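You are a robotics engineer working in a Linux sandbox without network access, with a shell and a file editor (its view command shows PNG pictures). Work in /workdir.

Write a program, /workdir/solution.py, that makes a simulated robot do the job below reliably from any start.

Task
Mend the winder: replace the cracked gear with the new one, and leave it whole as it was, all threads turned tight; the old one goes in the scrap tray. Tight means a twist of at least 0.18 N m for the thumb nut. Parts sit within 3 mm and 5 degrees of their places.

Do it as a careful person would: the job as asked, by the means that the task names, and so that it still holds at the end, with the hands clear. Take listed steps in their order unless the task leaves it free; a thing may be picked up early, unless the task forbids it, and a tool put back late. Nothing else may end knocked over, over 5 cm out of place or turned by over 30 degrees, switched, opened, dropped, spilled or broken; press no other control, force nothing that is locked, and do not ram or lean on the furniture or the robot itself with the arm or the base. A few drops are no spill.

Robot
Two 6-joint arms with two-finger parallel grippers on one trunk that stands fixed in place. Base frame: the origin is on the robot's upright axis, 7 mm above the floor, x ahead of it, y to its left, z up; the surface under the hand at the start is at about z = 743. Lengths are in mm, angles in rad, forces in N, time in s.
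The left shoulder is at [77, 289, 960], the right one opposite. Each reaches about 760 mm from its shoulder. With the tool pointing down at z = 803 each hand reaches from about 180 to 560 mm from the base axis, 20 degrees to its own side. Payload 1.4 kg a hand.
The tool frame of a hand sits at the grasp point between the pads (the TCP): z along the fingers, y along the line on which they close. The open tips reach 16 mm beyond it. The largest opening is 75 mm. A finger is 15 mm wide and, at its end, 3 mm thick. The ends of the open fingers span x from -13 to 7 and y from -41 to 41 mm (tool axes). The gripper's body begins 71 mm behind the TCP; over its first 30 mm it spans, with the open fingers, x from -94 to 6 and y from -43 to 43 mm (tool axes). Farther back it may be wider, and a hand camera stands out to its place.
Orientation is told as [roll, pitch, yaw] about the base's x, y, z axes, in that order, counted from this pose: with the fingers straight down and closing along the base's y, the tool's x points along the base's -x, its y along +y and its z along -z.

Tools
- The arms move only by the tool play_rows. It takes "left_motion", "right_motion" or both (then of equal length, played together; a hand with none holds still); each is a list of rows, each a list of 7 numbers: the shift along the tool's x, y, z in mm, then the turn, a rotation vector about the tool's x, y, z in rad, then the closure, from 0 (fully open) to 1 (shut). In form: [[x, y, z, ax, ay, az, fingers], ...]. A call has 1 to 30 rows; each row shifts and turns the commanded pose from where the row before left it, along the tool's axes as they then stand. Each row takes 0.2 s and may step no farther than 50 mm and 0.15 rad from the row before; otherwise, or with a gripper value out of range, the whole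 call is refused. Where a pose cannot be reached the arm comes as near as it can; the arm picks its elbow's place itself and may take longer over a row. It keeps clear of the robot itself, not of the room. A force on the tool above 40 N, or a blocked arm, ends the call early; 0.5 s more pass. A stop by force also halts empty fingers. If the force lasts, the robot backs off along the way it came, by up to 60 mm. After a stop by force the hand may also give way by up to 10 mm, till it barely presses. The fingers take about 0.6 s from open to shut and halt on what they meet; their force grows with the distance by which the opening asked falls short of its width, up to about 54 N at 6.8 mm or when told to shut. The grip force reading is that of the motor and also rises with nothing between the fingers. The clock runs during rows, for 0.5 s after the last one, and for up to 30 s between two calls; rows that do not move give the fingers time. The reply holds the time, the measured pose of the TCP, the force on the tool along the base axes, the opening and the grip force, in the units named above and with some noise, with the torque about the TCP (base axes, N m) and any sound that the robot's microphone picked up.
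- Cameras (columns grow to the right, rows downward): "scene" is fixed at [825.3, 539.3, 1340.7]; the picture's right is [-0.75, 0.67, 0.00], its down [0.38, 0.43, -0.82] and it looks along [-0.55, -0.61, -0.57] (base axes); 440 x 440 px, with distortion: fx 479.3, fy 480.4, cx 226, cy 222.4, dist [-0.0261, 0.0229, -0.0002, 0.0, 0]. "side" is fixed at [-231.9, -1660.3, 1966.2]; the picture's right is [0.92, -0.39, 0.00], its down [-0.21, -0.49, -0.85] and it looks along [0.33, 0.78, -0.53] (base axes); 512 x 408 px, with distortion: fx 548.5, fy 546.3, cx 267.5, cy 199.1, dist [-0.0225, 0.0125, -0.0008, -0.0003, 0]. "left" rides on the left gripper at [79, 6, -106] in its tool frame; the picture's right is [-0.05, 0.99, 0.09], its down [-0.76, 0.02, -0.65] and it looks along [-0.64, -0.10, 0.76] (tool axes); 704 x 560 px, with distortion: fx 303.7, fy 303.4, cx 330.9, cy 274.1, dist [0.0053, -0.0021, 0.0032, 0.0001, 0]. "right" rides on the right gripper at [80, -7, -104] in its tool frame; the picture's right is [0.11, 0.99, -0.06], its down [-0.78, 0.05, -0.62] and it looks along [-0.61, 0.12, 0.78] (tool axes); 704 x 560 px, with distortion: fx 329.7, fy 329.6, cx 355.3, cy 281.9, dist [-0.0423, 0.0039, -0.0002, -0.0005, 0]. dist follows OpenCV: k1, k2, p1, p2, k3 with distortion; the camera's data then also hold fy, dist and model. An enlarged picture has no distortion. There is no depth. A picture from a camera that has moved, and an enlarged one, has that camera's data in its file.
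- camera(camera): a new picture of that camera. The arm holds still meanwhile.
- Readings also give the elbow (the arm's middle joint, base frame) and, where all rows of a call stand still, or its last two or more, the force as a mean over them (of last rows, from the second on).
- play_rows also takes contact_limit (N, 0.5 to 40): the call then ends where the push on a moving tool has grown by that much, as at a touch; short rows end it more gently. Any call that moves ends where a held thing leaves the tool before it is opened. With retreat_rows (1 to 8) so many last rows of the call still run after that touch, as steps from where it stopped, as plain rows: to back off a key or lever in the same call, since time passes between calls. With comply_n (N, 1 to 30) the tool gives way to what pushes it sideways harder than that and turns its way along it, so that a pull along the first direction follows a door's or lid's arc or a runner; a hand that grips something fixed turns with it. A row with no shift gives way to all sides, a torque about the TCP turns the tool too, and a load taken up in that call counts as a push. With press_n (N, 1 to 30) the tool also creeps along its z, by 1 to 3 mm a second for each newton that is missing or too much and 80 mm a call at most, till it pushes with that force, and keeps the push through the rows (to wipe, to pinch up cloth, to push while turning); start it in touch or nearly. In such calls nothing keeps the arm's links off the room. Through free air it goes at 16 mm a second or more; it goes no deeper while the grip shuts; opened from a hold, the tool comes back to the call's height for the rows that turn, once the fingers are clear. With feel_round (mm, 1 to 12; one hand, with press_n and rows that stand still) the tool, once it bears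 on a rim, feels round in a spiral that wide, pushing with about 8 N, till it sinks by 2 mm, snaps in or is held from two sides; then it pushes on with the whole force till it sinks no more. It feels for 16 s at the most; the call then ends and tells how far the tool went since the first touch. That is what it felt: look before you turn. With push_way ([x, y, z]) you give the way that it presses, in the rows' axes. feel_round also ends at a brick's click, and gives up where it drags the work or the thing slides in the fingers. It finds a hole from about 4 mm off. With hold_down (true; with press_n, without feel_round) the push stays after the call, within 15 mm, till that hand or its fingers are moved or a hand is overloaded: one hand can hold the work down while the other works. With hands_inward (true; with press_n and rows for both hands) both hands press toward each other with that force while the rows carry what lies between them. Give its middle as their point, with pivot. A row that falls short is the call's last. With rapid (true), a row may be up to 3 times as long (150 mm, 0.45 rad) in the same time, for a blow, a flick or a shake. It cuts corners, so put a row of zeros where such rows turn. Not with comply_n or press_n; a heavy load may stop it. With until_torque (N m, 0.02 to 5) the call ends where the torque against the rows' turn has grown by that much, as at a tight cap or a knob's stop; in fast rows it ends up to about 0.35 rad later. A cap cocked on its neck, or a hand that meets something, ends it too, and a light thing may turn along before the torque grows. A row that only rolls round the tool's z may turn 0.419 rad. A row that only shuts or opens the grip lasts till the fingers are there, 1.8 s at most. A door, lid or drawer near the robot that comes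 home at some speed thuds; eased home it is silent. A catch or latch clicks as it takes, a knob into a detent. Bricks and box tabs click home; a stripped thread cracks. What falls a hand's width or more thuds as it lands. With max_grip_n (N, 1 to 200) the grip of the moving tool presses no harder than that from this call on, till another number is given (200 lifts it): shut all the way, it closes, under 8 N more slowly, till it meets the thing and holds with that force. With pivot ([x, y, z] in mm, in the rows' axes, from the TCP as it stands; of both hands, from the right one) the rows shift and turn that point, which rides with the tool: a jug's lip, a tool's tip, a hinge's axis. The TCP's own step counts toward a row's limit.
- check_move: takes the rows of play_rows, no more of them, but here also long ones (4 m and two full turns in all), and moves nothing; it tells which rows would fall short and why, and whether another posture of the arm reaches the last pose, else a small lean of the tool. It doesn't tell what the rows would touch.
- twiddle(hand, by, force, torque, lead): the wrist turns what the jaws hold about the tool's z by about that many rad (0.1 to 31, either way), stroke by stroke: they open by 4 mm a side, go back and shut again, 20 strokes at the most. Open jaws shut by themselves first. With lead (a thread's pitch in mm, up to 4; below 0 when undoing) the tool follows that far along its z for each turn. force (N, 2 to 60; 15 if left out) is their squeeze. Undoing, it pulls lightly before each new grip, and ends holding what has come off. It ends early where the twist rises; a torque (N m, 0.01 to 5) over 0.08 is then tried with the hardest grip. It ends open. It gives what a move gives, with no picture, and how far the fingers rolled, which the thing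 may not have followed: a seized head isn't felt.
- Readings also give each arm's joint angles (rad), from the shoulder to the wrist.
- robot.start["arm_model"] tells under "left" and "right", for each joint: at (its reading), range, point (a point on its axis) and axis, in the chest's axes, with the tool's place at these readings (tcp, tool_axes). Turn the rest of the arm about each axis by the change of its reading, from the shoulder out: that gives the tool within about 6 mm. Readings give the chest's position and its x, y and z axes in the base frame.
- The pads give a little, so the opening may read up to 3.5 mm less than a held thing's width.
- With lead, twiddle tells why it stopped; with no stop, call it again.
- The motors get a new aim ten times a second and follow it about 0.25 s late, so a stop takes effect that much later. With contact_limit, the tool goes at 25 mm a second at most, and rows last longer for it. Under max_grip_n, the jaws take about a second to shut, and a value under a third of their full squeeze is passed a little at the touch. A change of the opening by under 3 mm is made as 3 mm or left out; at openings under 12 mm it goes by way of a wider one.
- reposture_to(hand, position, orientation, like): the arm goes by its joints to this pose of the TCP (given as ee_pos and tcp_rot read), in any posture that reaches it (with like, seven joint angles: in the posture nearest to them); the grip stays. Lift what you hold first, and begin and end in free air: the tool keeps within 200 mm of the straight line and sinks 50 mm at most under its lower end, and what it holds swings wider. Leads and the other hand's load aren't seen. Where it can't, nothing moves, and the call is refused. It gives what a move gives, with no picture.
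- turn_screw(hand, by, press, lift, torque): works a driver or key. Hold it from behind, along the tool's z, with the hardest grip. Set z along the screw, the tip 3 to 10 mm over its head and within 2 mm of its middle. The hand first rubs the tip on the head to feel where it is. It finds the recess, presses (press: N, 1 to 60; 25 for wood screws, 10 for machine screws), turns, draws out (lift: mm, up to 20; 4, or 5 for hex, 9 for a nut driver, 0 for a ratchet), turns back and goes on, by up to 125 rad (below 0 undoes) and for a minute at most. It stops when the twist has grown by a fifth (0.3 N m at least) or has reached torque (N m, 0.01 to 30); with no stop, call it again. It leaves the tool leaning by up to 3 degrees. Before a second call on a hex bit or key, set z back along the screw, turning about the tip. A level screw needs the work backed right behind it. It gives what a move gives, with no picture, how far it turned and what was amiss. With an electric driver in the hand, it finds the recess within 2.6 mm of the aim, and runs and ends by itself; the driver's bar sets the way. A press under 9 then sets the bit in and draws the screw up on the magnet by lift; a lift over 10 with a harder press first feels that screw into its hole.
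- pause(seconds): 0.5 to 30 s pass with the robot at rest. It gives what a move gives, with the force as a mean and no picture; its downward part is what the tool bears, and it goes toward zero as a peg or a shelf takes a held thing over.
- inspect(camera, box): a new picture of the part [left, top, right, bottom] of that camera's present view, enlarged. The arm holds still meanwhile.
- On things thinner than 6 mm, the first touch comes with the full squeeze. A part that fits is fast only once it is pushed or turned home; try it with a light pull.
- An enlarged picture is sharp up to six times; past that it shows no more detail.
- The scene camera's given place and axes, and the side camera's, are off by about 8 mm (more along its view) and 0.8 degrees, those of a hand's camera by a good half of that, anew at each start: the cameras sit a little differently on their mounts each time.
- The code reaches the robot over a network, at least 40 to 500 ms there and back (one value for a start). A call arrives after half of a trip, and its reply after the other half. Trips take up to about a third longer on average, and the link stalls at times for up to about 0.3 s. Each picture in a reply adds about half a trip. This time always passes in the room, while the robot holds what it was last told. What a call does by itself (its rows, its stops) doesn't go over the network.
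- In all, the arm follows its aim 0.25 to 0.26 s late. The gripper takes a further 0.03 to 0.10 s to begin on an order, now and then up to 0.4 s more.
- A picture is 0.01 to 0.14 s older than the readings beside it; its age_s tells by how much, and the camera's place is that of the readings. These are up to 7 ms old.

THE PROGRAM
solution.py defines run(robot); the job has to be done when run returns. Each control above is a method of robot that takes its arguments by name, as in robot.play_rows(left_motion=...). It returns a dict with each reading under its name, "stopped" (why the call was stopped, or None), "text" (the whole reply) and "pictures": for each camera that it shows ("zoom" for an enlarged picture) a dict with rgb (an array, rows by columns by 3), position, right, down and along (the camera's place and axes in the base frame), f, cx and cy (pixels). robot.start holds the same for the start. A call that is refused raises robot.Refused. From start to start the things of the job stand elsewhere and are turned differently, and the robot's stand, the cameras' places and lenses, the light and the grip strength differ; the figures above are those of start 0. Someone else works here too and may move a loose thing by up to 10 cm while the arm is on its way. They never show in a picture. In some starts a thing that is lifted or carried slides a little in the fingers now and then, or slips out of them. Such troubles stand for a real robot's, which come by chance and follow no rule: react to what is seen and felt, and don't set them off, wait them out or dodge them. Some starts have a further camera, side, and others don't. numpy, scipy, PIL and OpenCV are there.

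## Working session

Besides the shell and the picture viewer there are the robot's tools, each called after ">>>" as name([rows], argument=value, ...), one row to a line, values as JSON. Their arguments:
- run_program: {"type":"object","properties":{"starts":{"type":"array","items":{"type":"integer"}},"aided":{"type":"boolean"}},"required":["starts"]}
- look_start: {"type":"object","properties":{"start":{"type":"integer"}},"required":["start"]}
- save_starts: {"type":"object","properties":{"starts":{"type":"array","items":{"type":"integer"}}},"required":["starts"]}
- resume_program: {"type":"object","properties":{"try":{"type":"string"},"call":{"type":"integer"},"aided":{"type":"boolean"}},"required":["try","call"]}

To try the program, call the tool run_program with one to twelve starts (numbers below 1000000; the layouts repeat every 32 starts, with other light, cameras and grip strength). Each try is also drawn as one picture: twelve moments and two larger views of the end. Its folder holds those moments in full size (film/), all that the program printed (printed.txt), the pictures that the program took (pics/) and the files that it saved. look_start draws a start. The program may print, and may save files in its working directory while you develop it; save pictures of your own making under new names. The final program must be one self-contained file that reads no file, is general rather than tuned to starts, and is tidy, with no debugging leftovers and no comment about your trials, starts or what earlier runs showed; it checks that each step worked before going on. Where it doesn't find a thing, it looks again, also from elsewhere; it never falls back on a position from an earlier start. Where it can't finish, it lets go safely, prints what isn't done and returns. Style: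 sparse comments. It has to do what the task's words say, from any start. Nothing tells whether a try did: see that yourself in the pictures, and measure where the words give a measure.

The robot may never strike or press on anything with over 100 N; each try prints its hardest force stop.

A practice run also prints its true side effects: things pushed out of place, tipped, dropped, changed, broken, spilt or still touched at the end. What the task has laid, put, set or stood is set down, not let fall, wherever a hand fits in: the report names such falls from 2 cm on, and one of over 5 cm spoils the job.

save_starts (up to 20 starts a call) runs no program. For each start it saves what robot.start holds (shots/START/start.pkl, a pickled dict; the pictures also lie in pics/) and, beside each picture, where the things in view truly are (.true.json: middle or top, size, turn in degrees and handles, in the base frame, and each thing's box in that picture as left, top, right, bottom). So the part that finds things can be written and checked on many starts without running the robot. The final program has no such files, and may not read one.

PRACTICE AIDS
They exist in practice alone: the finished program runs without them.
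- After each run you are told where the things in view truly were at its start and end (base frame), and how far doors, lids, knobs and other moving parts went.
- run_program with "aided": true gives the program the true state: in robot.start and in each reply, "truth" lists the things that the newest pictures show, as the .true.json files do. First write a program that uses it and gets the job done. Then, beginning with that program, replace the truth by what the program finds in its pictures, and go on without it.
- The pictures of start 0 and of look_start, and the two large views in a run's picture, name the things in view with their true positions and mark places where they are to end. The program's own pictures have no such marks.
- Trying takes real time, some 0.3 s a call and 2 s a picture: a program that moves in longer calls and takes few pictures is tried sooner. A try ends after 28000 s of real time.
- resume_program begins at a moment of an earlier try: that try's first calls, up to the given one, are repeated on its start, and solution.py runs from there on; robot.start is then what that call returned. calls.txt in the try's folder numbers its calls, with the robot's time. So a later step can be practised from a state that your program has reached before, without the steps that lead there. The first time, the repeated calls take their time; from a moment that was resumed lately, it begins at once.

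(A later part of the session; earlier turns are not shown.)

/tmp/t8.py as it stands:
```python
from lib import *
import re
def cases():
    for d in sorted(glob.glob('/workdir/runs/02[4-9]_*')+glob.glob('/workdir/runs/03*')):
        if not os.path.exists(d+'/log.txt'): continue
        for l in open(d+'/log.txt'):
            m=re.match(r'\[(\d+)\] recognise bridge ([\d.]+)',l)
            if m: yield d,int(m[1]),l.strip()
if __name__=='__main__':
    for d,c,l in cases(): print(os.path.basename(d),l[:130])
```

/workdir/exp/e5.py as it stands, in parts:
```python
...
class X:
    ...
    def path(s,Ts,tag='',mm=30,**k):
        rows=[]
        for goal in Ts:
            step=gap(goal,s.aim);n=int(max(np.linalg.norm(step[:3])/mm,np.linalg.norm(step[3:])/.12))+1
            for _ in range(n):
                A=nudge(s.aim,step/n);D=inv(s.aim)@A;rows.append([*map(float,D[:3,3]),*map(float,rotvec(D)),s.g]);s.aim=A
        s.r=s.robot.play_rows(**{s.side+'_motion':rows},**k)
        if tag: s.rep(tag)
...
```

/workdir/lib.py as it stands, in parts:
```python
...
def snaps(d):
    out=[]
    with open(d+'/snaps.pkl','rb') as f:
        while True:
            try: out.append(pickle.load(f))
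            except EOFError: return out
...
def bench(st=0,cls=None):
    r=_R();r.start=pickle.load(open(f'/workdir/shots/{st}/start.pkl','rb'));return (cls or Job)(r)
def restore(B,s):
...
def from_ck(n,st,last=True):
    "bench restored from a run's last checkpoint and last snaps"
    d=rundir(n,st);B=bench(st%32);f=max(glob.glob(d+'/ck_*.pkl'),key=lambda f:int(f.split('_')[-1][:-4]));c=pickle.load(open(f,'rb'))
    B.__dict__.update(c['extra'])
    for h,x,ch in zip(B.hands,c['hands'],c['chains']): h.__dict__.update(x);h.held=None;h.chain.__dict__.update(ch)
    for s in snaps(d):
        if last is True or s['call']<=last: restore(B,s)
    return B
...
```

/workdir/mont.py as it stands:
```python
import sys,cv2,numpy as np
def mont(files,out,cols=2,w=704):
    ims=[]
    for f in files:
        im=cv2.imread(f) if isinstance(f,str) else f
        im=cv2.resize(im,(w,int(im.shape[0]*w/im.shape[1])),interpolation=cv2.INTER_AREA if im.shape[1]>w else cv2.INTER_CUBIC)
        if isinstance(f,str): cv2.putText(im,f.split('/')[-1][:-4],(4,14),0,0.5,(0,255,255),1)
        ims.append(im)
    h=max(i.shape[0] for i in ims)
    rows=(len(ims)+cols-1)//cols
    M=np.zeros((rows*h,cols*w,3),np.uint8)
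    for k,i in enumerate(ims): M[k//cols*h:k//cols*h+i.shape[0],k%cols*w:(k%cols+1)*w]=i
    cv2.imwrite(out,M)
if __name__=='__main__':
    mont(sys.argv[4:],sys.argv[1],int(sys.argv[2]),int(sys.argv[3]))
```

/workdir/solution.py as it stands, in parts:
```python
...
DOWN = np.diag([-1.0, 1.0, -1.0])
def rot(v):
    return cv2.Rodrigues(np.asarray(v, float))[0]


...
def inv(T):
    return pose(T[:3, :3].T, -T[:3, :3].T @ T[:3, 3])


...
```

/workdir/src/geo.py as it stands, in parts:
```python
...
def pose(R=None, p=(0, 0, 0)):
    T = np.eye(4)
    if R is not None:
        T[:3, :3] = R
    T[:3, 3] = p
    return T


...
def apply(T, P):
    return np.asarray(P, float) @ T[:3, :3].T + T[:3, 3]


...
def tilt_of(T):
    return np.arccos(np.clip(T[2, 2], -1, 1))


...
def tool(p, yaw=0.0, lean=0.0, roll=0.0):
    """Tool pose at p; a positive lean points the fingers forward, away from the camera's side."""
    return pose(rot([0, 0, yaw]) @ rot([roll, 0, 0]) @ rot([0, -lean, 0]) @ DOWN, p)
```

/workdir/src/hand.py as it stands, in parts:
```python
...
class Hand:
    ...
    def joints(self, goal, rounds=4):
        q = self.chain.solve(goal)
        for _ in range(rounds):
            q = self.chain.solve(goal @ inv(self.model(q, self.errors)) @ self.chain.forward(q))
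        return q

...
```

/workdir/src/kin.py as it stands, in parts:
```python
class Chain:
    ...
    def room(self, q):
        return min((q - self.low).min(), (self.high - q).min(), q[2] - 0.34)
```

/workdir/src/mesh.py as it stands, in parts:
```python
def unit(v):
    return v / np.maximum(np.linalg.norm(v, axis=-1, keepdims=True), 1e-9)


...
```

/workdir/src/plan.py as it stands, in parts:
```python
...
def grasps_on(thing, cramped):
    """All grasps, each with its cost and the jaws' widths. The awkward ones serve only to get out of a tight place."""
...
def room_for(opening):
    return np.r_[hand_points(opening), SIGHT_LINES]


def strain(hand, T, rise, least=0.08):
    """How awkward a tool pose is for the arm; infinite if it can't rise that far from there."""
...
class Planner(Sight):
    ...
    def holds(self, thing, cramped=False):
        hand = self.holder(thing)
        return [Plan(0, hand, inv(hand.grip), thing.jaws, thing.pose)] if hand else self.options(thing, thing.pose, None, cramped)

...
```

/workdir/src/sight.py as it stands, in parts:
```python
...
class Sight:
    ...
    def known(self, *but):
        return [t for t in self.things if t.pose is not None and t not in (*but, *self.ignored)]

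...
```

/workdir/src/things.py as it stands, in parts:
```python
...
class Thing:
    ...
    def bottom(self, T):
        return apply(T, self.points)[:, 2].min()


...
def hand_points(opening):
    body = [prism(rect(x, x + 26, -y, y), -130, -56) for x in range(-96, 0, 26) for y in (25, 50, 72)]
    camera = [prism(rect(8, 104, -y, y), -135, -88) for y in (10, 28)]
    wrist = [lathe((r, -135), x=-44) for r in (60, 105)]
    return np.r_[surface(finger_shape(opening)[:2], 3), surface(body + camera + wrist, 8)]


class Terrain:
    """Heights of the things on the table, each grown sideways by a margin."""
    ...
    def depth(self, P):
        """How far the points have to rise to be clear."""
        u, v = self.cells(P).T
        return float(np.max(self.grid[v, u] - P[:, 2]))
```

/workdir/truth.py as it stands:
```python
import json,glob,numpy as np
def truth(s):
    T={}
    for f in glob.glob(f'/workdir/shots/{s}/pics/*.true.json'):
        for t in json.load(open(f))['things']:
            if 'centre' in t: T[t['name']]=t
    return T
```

View /tmp/m.png

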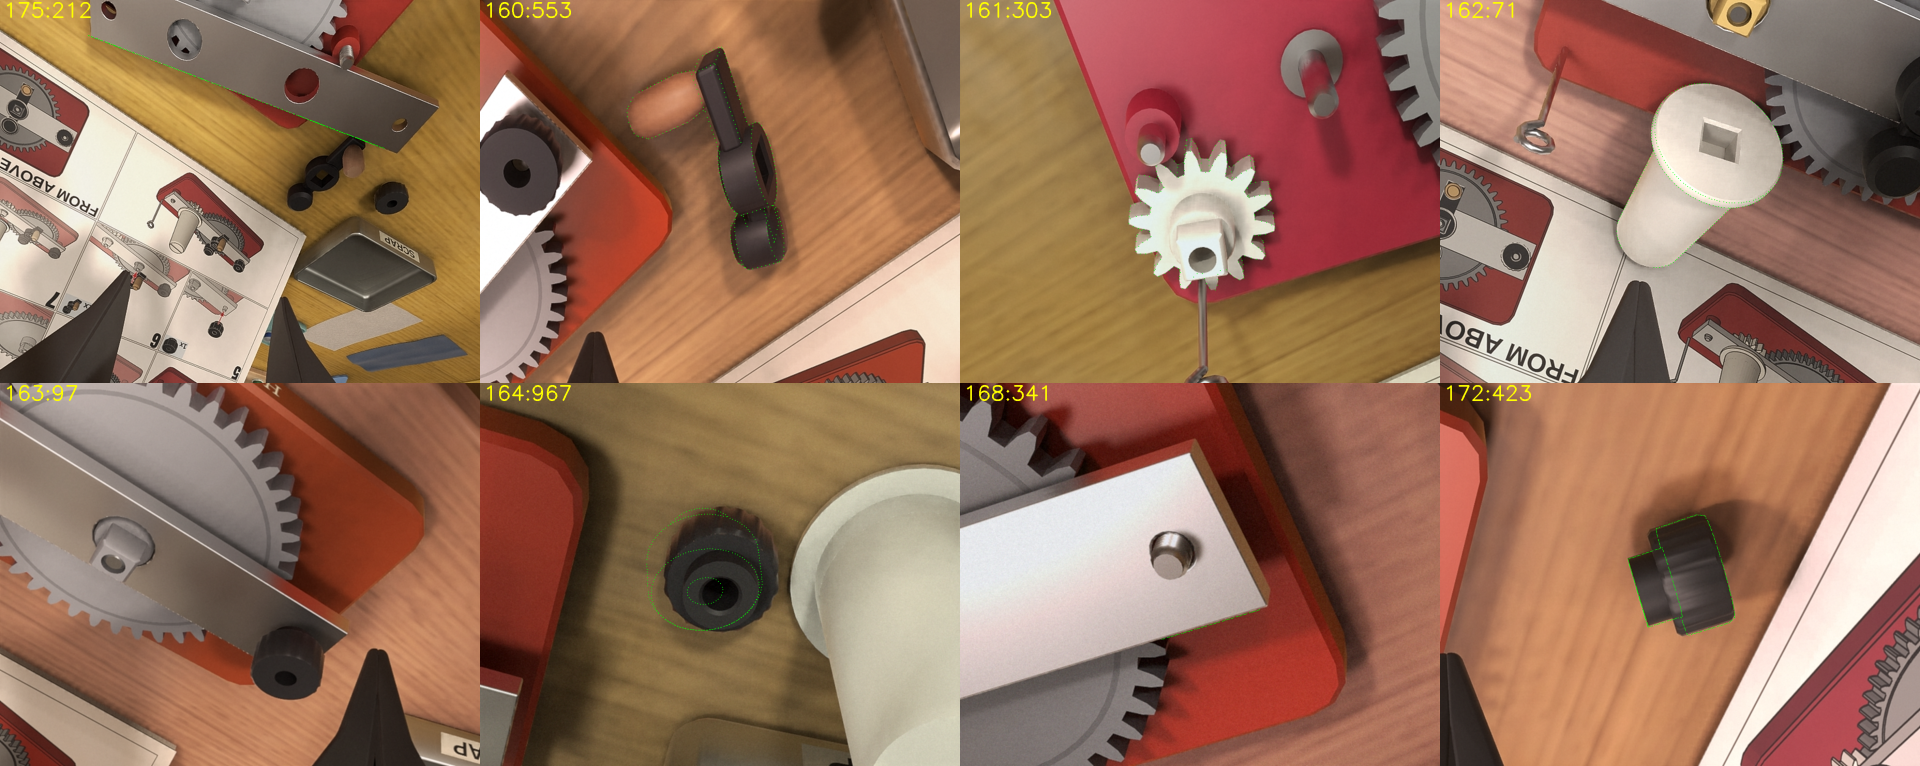

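```bash
cd /workdir && cat > /tmp/t11.py <<'E'
from lib import *
for st,c,n in ((160,553,'crank'),(162,71,'cone'),(172,423,'nut'),(172,448,'nut'),(172,475,'nut')):
    B=from_ck(28,st,c);t=getattr(B,n)
    print('==',st,t.askew,t.fallen,(inv(B.base.pose)@t.pose)[:3,3],'axis',t.pose[:3,2],'neck z',apply(t.pose,t.neck[:3])[2]-B.table,t.bottom(t.pose)-B.table,[round(float(unit((t.middle-h.chain.foot)[:2])@unit(t.pose[:2,2])),2) for h in B.hands])
    for cr in (False,True):
        G=list(grasps_on(t,cr));own=Terrain([t],-np.inf,2);oth=Terrain(B.known(t),B.table,2 if cr else 6)
        if cr:
            print(' own',[int(max(-9,own.depth(apply(t.pose@g,hand_points(j.opening))))) for c,g,j in G])
            print(' oth',[int(oth.depth(apply(t.pose@g,room_for(j.opening)))) for c,g,j in G])
            for h in B.hands: print(' ',h.side,''.join('x' if strain(h,t.pose@g,20,.04)<9e9 else '.' for c,g,j in G))
            R=t.pose[:3,:3];U=pose(rot(unit(np.cross(R[:, 2], (0, 0, 1))) * tilt_of(t.pose)) @ R)
            print(' low',[int(apply(U@g,hand_points(j.opening))[:,2].min()) for c,g,j in G])
        print(cr,len(B.holds(t,cr)))
E
./py /tmp/t11.py | head -50
```

```text
== 160 True True [-154.32   72.35   19.64] axis [-0.09 -0.94 -0.34] neck z 11.93704452423151 1.0236046646971317 [0.29, -0.8]
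False 0
 own [-9, -9, -9, -9, -9, 1, 5, 12, 15, 17, 27, 25, 25, 23, 21, 19, 17, 14, 13, -9]
 oth [50, 45, 40, 35, 27, 18, 15, 19, 25, 33, 35, 29, 23, 17, 9, 16, 23, 30, 35, 40]
  left xxxxxxxxxxxxxxxxx...
  right .................xxx
 low [-48, -65, -82, -102, -119, -132, -142, -148, -150, -148, -176, -179, -178, -172, -161, -146, -127, -105, -80, -52]
True 0
== 162 True True [35.92 53.68 42.36] axis [ 0.93  0.1  -0.35] neck z 24.92886422557922 -3.420471272483269 [0.74, 0.96]
False 0
 own [-9, -9, -9, -9, -9, -9, -9, -9, -5, 11, 44, 38, 30, 23, 16, 3, -9, -9, -9, -9]
 oth [202, 172, 143, 117, 69, 30, -5, 10, 16, 23, 38, 17, 14, 7, 35, 79, 121, 157, 191, 220]
  left ....................
  right .......xxx..........
 low [-27, -44, -61, -81, -98, -111, -120, -126, -128, -126, -154, -157, -156, -150, -140, -125, -106, -84, -59, -31]
True 0
== 172 True True [-78.61 113.25  14.65] axis [ 0.27  0.96 -0.01] neck z 14.54852158820961 0.5223252747623519 [-0.15, 0.93]
False 1
 own [-9, -9, -9, -9, -9, -9, -9, -9, -9, -9, -9, -9, -9, -9, -9, -9, -9, -9, -9, -9]
 oth [213, 184, 155, 127, 100, 63, 40, -1, 16, 37, 26, 8, -3, -4, 33, 73, 115, 147, 182, 219]
  left xxxxxxxxx.xxxxxxxxxx
  right .......xxx..........
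 low [-17, -37, -57, -74, -91, -111, -128, -143, -154, -161, -191, -183, -171, -155, -136, -112, -86, -58, -28, -12]
True 4
== 172 True True [-79.14 120.7   14.91] axis [0.64 0.77 0.01] neck z 15.012410990598596 0.9890037428916685 [0.29, 1.0]
False 3
 own [-9, -9, -9, -9, -9, -9, -9, -9, -9, -9, -9, -9, -9, -9, -9, -9, -9, -9, -9, -9]
 oth [212, 182, 153, 127, 91, 51, 16, -7, 15, 37, 25, 8, -7, 18, 56, 108, 142, 181, 213, 241]
  left xxxxxxxxxxxxxxxxxx..
  right .......xxx..........
 low [-15, -36, -55, -73, -89, -109, -127, -142, -153, -160, -190, -182, -170, -154, -133, -110, -84, -55, -27, -10]
True 3
== 172 True True [-30.45 103.23  15.86] axis [ 0.67  0.74 -0.01] neck z 15.664831517387256 1.615133541421642 [0.24, 1.0]
False 5
 own [-9, -9, -9, -9, -9, -9, -9, -9, -9, -9, -9, -9, -9, -9, -9, -9, -9, -9, -9, -9]
 oth [212, 181, 153, 126, 55, 15, -8, -8, 3, 19, 37, 19, 2, -8, 20, 64, 107, 146, 186, 218]
  left xxxxxxxxxxxxxxxxxx..
  right .......xxx..........
 low [-18, -38, -58, -75, -91, -112, -129, -143, -154, -161, -191, -184, -172, -156, -136, -113, -87, -59, -29, -12]
True 7
```

```bash
cd /workdir && cat > /tmp/t11.py <<'E'
import sys; sys.path.insert(0,'/tmp')
from t8 import *
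for d,c,l in cases():
    if '028_' not in d: continue
    st=int(d.split('start')[-1]);B=bench(st%32)
    s=[s for s in snaps(d) if s['call']>=c][0];h=restore(B,s);t=B.bridge
    P=apply(inv(h.camera)@t.pose,[(-116,0,8),(0,0,8),(116,0,8)])
    print(st,c,'r',np.linalg.norm((t.middle-h.chain.foot)[:2]).round(),'tcp r',np.linalg.norm((h.pose[:3,3]-h.chain.foot)[:2]).round(),'h',(h.pose[2,3]-B.table).round(),'lean',tilt_of(h.pose@pose(DOWN)).round(2),(P[:,:2]/P[:,2:]).ravel(),l.split()[3])
h.errors*=0
for z in (150,225):
    print(z,[(lean,max(r for r in range(200,700,5) if h.chain.room(h.joints(tool((60+r,300,750+z),0,lean)))>.04)) for lean in (0,.05,.1,.2,.3,.4,.5)])
E
./py /tmp/t11.py | head -50
```

```text
141 233 r 398.0 tcp r 364.0 h 151.0 lean 0.06 [ 0.34  0.02 -0.04 -0.2  -0.49 -0.47] 0.86
141 377 r 524.0 tcp r 493.0 h 234.0 lean 0.41 [ 0.53 -0.72  0.06 -0.65 -0.33 -0.6 ] 0.87
160 215 r 478.0 tcp r 445.0 h 246.0 lean 0.24 [ 0.25 -0.36 -0.04 -0.61 -0.44 -0.97] 0.86
164 472 r 553.0 tcp r 501.0 h 236.0 lean 0.47 [ 0.56 -1.11  0.13 -0.64 -0.09 -0.4 ] 0.85
169 267 r 540.0 tcp r 500.0 h 256.0 lean 0.45 [ 0.11 -0.36 -0.11 -0.63 -0.54 -1.14] 0.75
175 212 r 495.0 tcp r 465.0 h 236.0 lean 0.39 [-0.3  -0.8   0.14 -0.63  0.5  -0.5 ] 0.78Traceback (most recent call last):
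  File "/tmp/t11.py", line 11, in <module>
    print(z,[(lean,max(r for r in range(200,700,5) if h.chain.room(h.joints(tool((60+r,300,750+z),0,lean)))>.04)) for lean in (0,.05,.1,.2,.3,.4,.5)])
                   ~~~^^^^^^^^^^^^^^^^^^^^^^^^^^^^^^^^^^^^^^^^^^^^^^^^^^^^^^^^^^^^^^^^^^^^^^^^^^^^^^^^^^^^^^^^^^
ValueError: max() iterable argument is empty
```

```bash
cd /workdir && wc -l src/*.py && cat build.sh && cat exp/full.py && cat sub.py
```

```text
    82 src/dev.py
    80 src/geo.py
   209 src/hand.py
   435 src/job.py
    59 src/kin.py
    77 src/mesh.py
   250 src/plan.py
   269 src/search.py
    77 src/shapes.py
   186 src/sight.py
    83 src/things.py
   197 src/view.py
  2004 total
#!/bin/bash
# build.sh            -> final program (log lines stripped);  build.sh exp/x.py -> dev build with that run()
cd /workdir/src
cat geo.py kin.py mesh.py view.py shapes.py hand.py things.py sight.py plan.py search.py job.py > ../solution.py
cd ..
if [ -n "$1" ]; then cat src/dev.py "$@" >> solution.py; else sed -i -E '/^ +log\(/d' solution.py; fi
python3 -m py_compile solution.py && wc -l solution.py
import traceback
def run(robot):
    job = resume(robot) if 'STATE' in globals() else Job(Spy(robot))
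    try:
        for k, (name, *step) in enumerate(job.steps()):
            if k < getattr(job, 'done', 0): continue
            job.persist(*step); job.done = k + 1; checkpoint(job, name)
        log('ALL DONE')
    except Exception: log('FAILED', traceback.format_exc()[-500:])
def sub(f,a,b):
    f='/workdir/'+f;s=open(f).read();assert s.count(a)==1,(f,a,s.count(a));open(f,'w').write(s.replace(a,b))
def between(f,a,z,b):
    "replace from a up to (not including) z; z=None: to the end"
    f='/workdir/'+f;s=open(f).read();assert s.count(a)==1,(f,a,s.count(a));i=s.index(a);j=len(s) if z is None else s.index(z,i+len(a));open(f,'w').write(s[:i]+b+s[j:])
```

```bash
cd /workdir && cat src/job.py
```

```text
PITCH = 1.25
GRIP = 40
TIGHT = 0.18


class Job(Search):
    def watch(self, hand, thing):
        point = apply(thing.pose, (0, 0, min(thing.high[2] / 2, 25)))
        if self.look(hand, thing, point) or self.look(hand, thing, point, 2 * thing.radius + 30, 20):
            return
        if thing is hand.held:
            self.spot_in_hand(hand)
            raise Mishap(f"the {thing.name} slid in the fingers")
        raise Mishap(f"the {thing.name} isn't seen", None if thing.seated else thing)

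    def reach_for(self, hand, thing, grasp, *onward):
        def hover():
            self.use(hand)
            hand.closure = 1 - thing.jaws.opening / 75
            self.travel(hand, thing.pose @ grasp, True)

        hover()
        self.take_stock(thing.middle, *onward)
        hover()
        self.travel(hand, thing.pose @ grasp)
        self.close_in(hand, thing, grasp)

    def close_in(self, hand, thing, grasp, slack=1.5):
        for k in range(6):
            self.watch(hand, thing)
            miss = gap(hand.pose, thing.pose @ grasp)
            log("reach miss", miss * DEG)
            if max(np.linalg.norm(miss[:2]), abs(miss[2])) < slack + 0.15 * k * k:
                return
            hand.settle(thing.pose @ grasp, max(miss[2], 12), learn=True)
        hand.balked.append(thing.pose @ grasp)
        raise Mishap(f"the fingers don't get round the {thing.name}")

    def grasp(self, hand, thing, force):
        if not -5 < hand.shut(force) - thing.jaws.width < 4:
            hand.open(thing.jaws.opening)
            hand.balked.append(hand.pose)
            raise Mishap(f"the fingers missed the {thing.name}")

    def take(self, hand, thing):
        hand.held, hand.grip, thing.seated = thing, inv(hand.pose) @ thing.pose, False

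    def lift(self, hand, height):
        goal = at(z=height) @ hand.pose
        for pull in (0, 4, 10, 18, 26):
            hand.glide(goal, 4, pull=pull)
            log("lift", pull, gap(goal, hand.pose) * DEG)
            if gap(goal, hand.pose)[2] < 12:
                return
        thing = hand.held
        hand.glide(at(z=-height) @ goal, 4)
        self.release(hand)
        raise Mishap(f"the {thing.name} doesn't come free")

    def pick(self, thing, plan):
        thing.jaws = plan.jaws
        self.reach_for(plan.hand, thing, plan.grasp, plan.goal[:3, 3])
        self.grasp(plan.hand, thing, GRIP)
        self.take(plan.hand, thing)
        self.lift(plan.hand, 18 + thing.depth * (thing.bottom(thing.pose) > self.table + 15))
        self.watch(plan.hand, thing)
        if thing is self.new and not thing.fallen:
            self.square_up(plan.hand, thing)
            self.take(plan.hand, thing)

    def release(self, hand):
        thing, hand.held = hand.held, None
        hand.relax()
        hand.open(thing.jaws.opening)

    def set_down(self, hand, goal):
        thing = hand.held
        self.travel(hand, goal @ inv(hand.grip))
        self.watch(hand, thing)
        bare, self.bare = self.bare, self.bare & (Terrain([thing], 0, 4).grid == 0)
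        for push in (5, 9):
            hand.settle(at(z=1) @ goal @ inv(hand.grip), gap(thing.pose, goal)[2], push=push)
            log("set down", gap(thing.pose, goal) * DEG)
            self.watch(hand, thing)
            if gap(thing.pose, goal)[2] < push - 1:
                break
        else:
            raise Mishap(f"something is in the way of the {thing.name}")
        self.bare = bare
        self.release(hand)
        thing.pose = at(*thing.pose[:2, 3], thing.bottom(thing.pose), yaw_of(thing.pose))
        thing.askew = thing.fallen = False
        if tilt_of(goal) > thing.steady:
            thing.pose, thing.askew, thing.fallen = goal, True, True
        self.travel(hand, hand.pose)
        self.watch(hand, thing)

    def scrap(self, hand, goal):
        place = inv(self.tray.pose) @ goal
        self.travel(hand, goal @ inv(hand.grip))
        self.watch(hand, self.tray)
        self.set_down(hand, self.tray.pose @ place)

    def seat_near(self, thing, T):
        if thing is self.nut:
            return at(*(self.base.pose @ thing.seat)[:3, 3], yaw_of(T))
        return min(self.seats(thing), key=lambda seat: abs(yaw_of(inv(seat) @ T)))

    def line_up(self, hand, goal, height):
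        """Comes down to this height over the seat until the held part arrives true. Returns the tool's aim."""
        thing, free = hand.held, height > hand.held.depth
        for k in range(6 if free else 3):
            target = at(z=height) @ self.seat_near(thing, goal)
            hand.settle(target @ inv(hand.grip), 12 if free else 3, learn=free)
            self.watch(hand, thing)
            target = at(z=height) @ self.seat_near(thing, goal)
            miss = gap(thing.pose, target)
            log("line up", miss * DEG, (hand.friction * 1e3).round(), (hand.bias * 1e3).round())
            if np.linalg.norm(miss * (1, 1, 0.2, 20, 20, max(thing.high[0], 20) * bool(thing.period))) < 0.8 + 0.1 * k:
                break
        return target @ inv(hand.grip)

    def started(self, hand, goal):
        thing = hand.held
        hand.loosen(thing.middle, 0.3, 0.002)
        self.watch(hand, thing)
        miss = gap(thing.pose, self.seat_near(thing, goal))
        log("START ON", thing.name, miss * DEG, hand.reading("ft_force"))
        sunk, aside = (0.3, 1.6) if thing is self.nut else (3, 2)
        return miss[2] < thing.depth - sunk and np.linalg.norm(miss[:2]) < aside

    def start_on(self, hand, goal):
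        """Gets the held part started on its shaft, feeling round for it if it lands beside."""
        thing = hand.held
        for _ in range(3):
            self.travel(hand, self.seat_near(thing, goal) @ inv(hand.grip))
            self.watch(hand, thing)
            aim = self.line_up(hand, goal, thing.depth + 3)
            hand.settle(aim, 12, min(14, thing.depth + 2))
            if self.started(hand, goal):
                return
            hand.feel_round(at(z=-4) @ aim, 9, 3)
            if self.started(hand, goal):
                return
        raise Mishap(f"the {thing.name} doesn't go on")

    def push_home(self, hand, goal):
        thing = hand.held
        for push, turn in ((0, 0), (2, 0.04), (2, -0.04), (4, 0.1), (4, -0.1), (15, 0)):
            seat = self.seat_near(thing, goal)
            if turn:
                turn *= 0.2 if thing is self.bridge else 1
                hand.feel_round(seat @ at(z=gap(thing.pose, seat)[2] - 2, yaw=turn) @ inv(hand.grip), 7, push)
            hand.glide(seat @ at(z=-5, yaw=turn) @ inv(hand.grip), 3, pull=-push)
            hand.loosen(thing.middle, 0.3 + push / 4, 0.002 + push / 400)
            self.watch(hand, thing)
            log("push home", push, turn, gap(thing.pose, seat) * DEG, hand.reading("ft_force"))
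            if gap(thing.pose, seat)[2] < 1.5:
                return
        self.lift(hand, thing.depth + 18 - gap(thing.pose, seat)[2])
        raise Mishap(f"the {thing.name} doesn't go home")

    def fit(self, hand, goal):
        thing = hand.held
        self.start_on(hand, goal)
        if thing is self.new:
            self.line_up(hand, goal, 13)
        self.push_home(hand, goal)
        self.release(hand)
        self.travel(hand, hand.pose)
        thing.pose, thing.askew = self.seat_near(thing, goal), False
        seen = self.look(hand, thing) or self.look(hand, thing, radius=2 * thing.radius + 30)
        seat = self.seat_near(thing, goal)
        log("FITTED", thing.name, gap(thing.pose, seat) * DEG)
        if not seen or np.linalg.norm(gap(thing.pose, seat)[:3]) > 2.5:
            thing.askew = True
            raise Mishap(f"the {thing.name} doesn't sit right", None if seen else thing)
        thing.pose, thing.seated = at(*seat[:3, 3], yaw_of(thing.pose)), True

    def move(self, thing, plan):
        if plan.hand.held is not thing:
            self.pick(thing, plan)
        self.set_down(plan.hand, plan.goal)

    def parking(self, thing):
        """A plan to stand the thing on the table; what is held already may be let go at a slight tilt."""
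        tilts = [(0, 0), *circle(0.25, n=8)] if self.holder(thing) else [(0, 0)]
        return next((p for tilt in tilts for p in self.spots(thing, stance=pose(rot([*tilt, 0])))), None)

    def park(self, thing):
        for _ in range(3):
            plan = self.parking(thing)
            if plan:
                return self.move(thing, plan)
            self.make_room(thing, [])
        raise Trouble(f"there is no room for the {thing.name}")

    def set_upright(self, thing):
        """Tips a fallen part up as far as the hand can, or else lays it so that it can."""
        for _ in range(4):
            tilt, R = tilt_of(thing.pose), thing.pose[:3, :3]
            rests = [*np.arange(0, min(tilt, thing.steady), 0.18), min(tilt, 2.15)]
            turns = [pose(rot(unit(np.cross(R[:, 2], (0, 0, 1))) * (tilt - rest)) @ R) for rest in rests]
            plans = [p for T in turns for p in islice(self.spots(thing, stance=T), 1)]
            plan = min(plans, key=lambda p: p.cost + 8 * tilt_of(p.goal), default=None)
            log("upright", tilt, plan and (tilt_of(plan.goal), tilt_of(plan.grasp @ pose(DOWN))))
            if plan:
                self.move(thing, plan)
            else:
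                self.make_room(thing, [])
            if not thing.fallen:
                return
        raise Trouble(f"the {thing.name} can't be stood up")

    def make_room(self, thing, goals):
        """Stands elsewhere the part that is most in the way of this one."""
        def ways(other):
            with self.without(other):
                holds = self.holds(thing)
                return bool(self.direct(thing, goals, holds)), bool(self.parking(thing)), len(holds)

        other = thing if self.holder(thing) else max([thing, *filter(self.stands, self.parts)], key=ways)
        plan = self.parking(other)
        if not plan:
            raise Trouble(f"there is no room to move the {thing.name}")
        self.move(other, plan)

    def bring(self, thing, goals, put):
        """Takes the thing to one of the goals, by way of the table if no one grasp serves."""
        for _ in range(7):
            plan, last = self.next_leg(thing, goals)
            if not plan:
                self.make_room(thing, goals)
            elif not last:
                self.move(thing, plan)
            elif plan.hand.held is thing:
                return put(plan.hand, plan.goal)
            else:
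                self.pick(thing, plan)
        raise Trouble(f"the {thing.name} doesn't get within reach of its place")

    def fetch_new(self):
        """Brings the new gear nearer if the arm needs so long a lane to it that the parts would find no room."""
        if min(np.linalg.norm((self.new.middle - hand.chain.foot)[:2]) for hand in self.hands) > 615:
            for plan in islice(self.spots(self.new, self.base.middle), 1):
                self.move(self.new, plan)

    def take_off(self, thing):
        if thing is self.nut and thing.seated:
            self.unscrew()
        if not self.stands(thing):
            self.park(thing)

    def scrap_old(self):
        if not self.scrapped():
            self.bring(self.old, self.tray_spots(), self.scrap)
        if not self.scrapped():
            raise Mishap("the cracked gear isn't in the tray")

    def refit(self, thing):
        self.bring(thing, self.seats(thing), self.fit)

    def nut_height(self):
        return gap(self.nut.pose, self.base.pose @ self.nut.seat)[2]

    def turn_nut(self, hand, angle, pace=0.13, pitch=PITCH, **how):
        """Takes the hand round the stud, along the thread. Tells whether it went all the way."""
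        start, axis = hand.pose, apply(self.base.pose, self.nut.seat[:3, 3])
        step = np.array([0, 0, pitch / (2 * np.pi), 0, 0, 1])
        done = hand.follow([nudge(start, a * step, axis) for a in np.linspace(0, angle, int(abs(angle) / pace) + 2)[1:]], **how)
        log("turn", round(angle, 2), done, gap(hand.pose, start)[:3], round(yaw_of(hand.pose @ inv(start)), 3), hand.reading("ft_torque"), hand.reading("ft_force"))
        hand.loosen(axis, 0.3, 0.003)
        return done

    def wind_back(self, hand, grasp, end):
        """Opens and goes back round the nut for a new stroke."""
        hand.open(46)
        if hand.adrift:
            hand.regain_aim()
        self.turn_nut(hand, end - yaw_of(inv(self.nut.pose) @ hand.pose @ inv(grasp)), 0.14, 0)
        self.close_in(hand, self.nut, at(yaw=end) @ grasp, 2.2)

    def comes_off(self, hand):
        """Tries the held thumb nut with a light pull."""
        start, height = hand.pose, self.nut_height()
        hand.glide(at(z=13) @ start, 4)
        self.watch(hand, self.nut)
        log("pull", gap(hand.pose, start) * DEG, height, self.nut_height())
        off = self.nut_height() > height + 3
        hand.glide(at(z=26 * off) @ start, 4)
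        return off

    def unscrew(self):
        nut = self.nut
        hand, grasp, low, high = self.stroke()
        log("stroke", hand.side, low, high, tilt_of(grasp @ pose(DOWN)))
        rise = PITCH * (high - low) / (2 * np.pi)
        self.reach_for(hand, nut, at(yaw=low) @ grasp)
        for risen in np.arange(rise, 14, rise):
            self.grasp(hand, nut, GRIP)
            self.turn_nut(hand, high - low)
            nut.pose = on_stud = nut.pose @ at(z=rise)
            if max(risen, self.nut_height()) > 6.5:
                self.take(hand, nut)
                try:
                    nut.seated = not self.comes_off(hand)
                except Mishap:
                    nut.seated = self.nut_height() < 11
                if not nut.seated:
                    return self.watch(hand, nut)
                hand.held, nut.pose = None, on_stud
            self.wind_back(hand, grasp, low)
        raise Trouble("the thumb nut doesn't come off")

    def start_nut(self, hand, _):
        nut = self.nut
        _, grasp, low, high = self.stroke()
        hand.grip = inv(grasp)
        self.start_on(hand, self.base.pose @ nut.seat @ at(yaw=high))
        self.turn_nut(hand, low - high, pull=-2)
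        if not self.started(hand, nut.pose) or self.nut_height() > 7.3 and self.comes_off(hand):
            raise Mishap("the thumb nut doesn't take the thread")
        self.release(hand)
        nut.pose, nut.seated, nut.askew = self.base.pose @ nut.seat @ at(z=self.nut_height()), True, False

    def twist(self, hand, steps, press=0.0, limit=np.inf):
        """Turns the hand on round the stud in small steps, up to a limit of the twist. Returns the twist."""
        start, axis, twists = hand.pose, self.nut.pose[:3, 3], [0.0]
        while len(twists) <= steps and np.mean(twists[-3:]) < limit:
            goal = nudge(start, np.r_[0, 0, 0, 0, 0, -0.015 * len(twists)], axis)
            hand.play([hand.joints(goal) + hand.lead(0, -press)] * 3)
            twists.append(hand.reading("ft_torque")[2])
        log("TWIST", np.array(twists), round(yaw_of(hand.pose @ inv(start)), 3), gap(hand.pose, start)[:3], hand.reading("ft_force"))
        return np.mean(twists[-3:])

    def tighten(self, hand):
        """Tells whether the twist, less that of the empty hand, got well past the mark. The press keeps the winder still."""
        idle = max(self.twist(hand, 8), 0.05)
        self.grasp(hand, self.nut, 200)
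        twist = self.twist(hand, 30, 10, idle + 1.9 * TIGHT) - idle
        hand.relax()
        hand.loosen(self.nut.middle, 1, 0.03)
        return twist > 1.4 * TIGHT

    def screw_on(self):
        nut = self.nut
        if not nut.seated:
            self.bring(nut, self.seats(nut), self.start_nut)
        hand, grasp, low, high = self.stroke()
        self.reach_for(hand, nut, at(yaw=high) @ grasp)
        for _ in range(int(70 / (high - low)) + 3):
            self.grasp(hand, nut, 10)
            snug = not self.turn_nut(hand, low - high, pull=-1, until_torque=0.1)
            self.wind_back(hand, grasp, np.clip(0.3, low + 0.3, high) if snug else high)
            log("NUT HEIGHT", self.nut_height())
            if snug:
                tight = self.nut_height() < 2.5 and self.tighten(hand)
                self.wind_back(hand, grasp, high)
                if tight:
                    return
        raise Trouble("the thumb nut doesn't come tight")

    def check_all(self):
        self.take_stock(self.tray.middle)
        self.scrap_old()
        for thing in (self.nut, self.bridge, self.crank, self.cone):
            eyes = chain((h for h in self.hands if self.in_sight(h, thing)), self.lookouts(self.base.middle))
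            if not any(self.look(hand, thing) for hand in eyes):
                raise Trouble(f"the {thing.name} isn't seen in its place")

    def clear_hands(self):
        for hand in self.hands:
            if hand.held:
                self.park(hand.held)
            elif hand.closure == 1:
                hand.relax()
                hand.open(hand.reading("width") + 20)
        for hand in self.hands:
            self.rest(hand)

    def let_go(self):
        """Lowers what a hand still holds until it rests on something, and opens."""
        for hand in self.hands:
            if hand.held:
                hand.glide(at(z=self.table - 5 - hand.held.pose[2, 3]) @ hand.pose, contact_limit=12)
                self.release(hand)
                hand.glide(at(z=90) @ hand.pose)

    def persist(self, step, *things):
        for tries_left in range(6, -1, -1):
            try:
                for thing in self.things:
                    if thing.lost:
                        self.find(thing)
                for thing in self.parts:
                    if thing.fallen and not (thing is self.old and self.scrapped()):
                        self.set_upright(thing)
                return step(*things)
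            except (Mishap, self.robot.Refused) as mishap:
                log("MISHAP", mishap)
                if not tries_left:
                    raise Trouble(mishap) from mishap

    def steps(self):
        return [("find the winder", self.survey),
                ("fetch the new gear", self.fetch_new),
                ("take off the cone", self.take_off, self.cone),
                ("take off the crank", self.take_off, self.crank),
                ("take off the thumb nut", self.take_off, self.nut),
                ("take off the bridge", self.take_off, self.bridge),
                ("put the cracked gear in the scrap tray", self.scrap_old),
                ("fit the new gear", self.refit, self.new),
                ("put back the bridge", self.refit, self.bridge),
                ("screw on the thumb nut", self.screw_on),
                ("put back the crank", self.refit, self.crank),
                ("put back the cone", self.refit, self.cone),
                ("check the work", self.check_all),
                ("take the hands clear", self.clear_hands)]


def run(robot):
    job = Job(robot)
    steps = job.steps()
    for k, (_, *step) in enumerate(steps):
        try:
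            job.persist(*step)
        except Trouble as trouble:
            print(f"Stopped because {trouble}. Not done: {', '.join(name for name, *_ in steps[k:-1])}.")
            for way_out in (job.clear_hands, job.let_go):
                with suppress(Trouble, robot.Refused):
                    way_out()
            return
    print("The winder is mended and the cracked gear lies in the scrap tray.")
```

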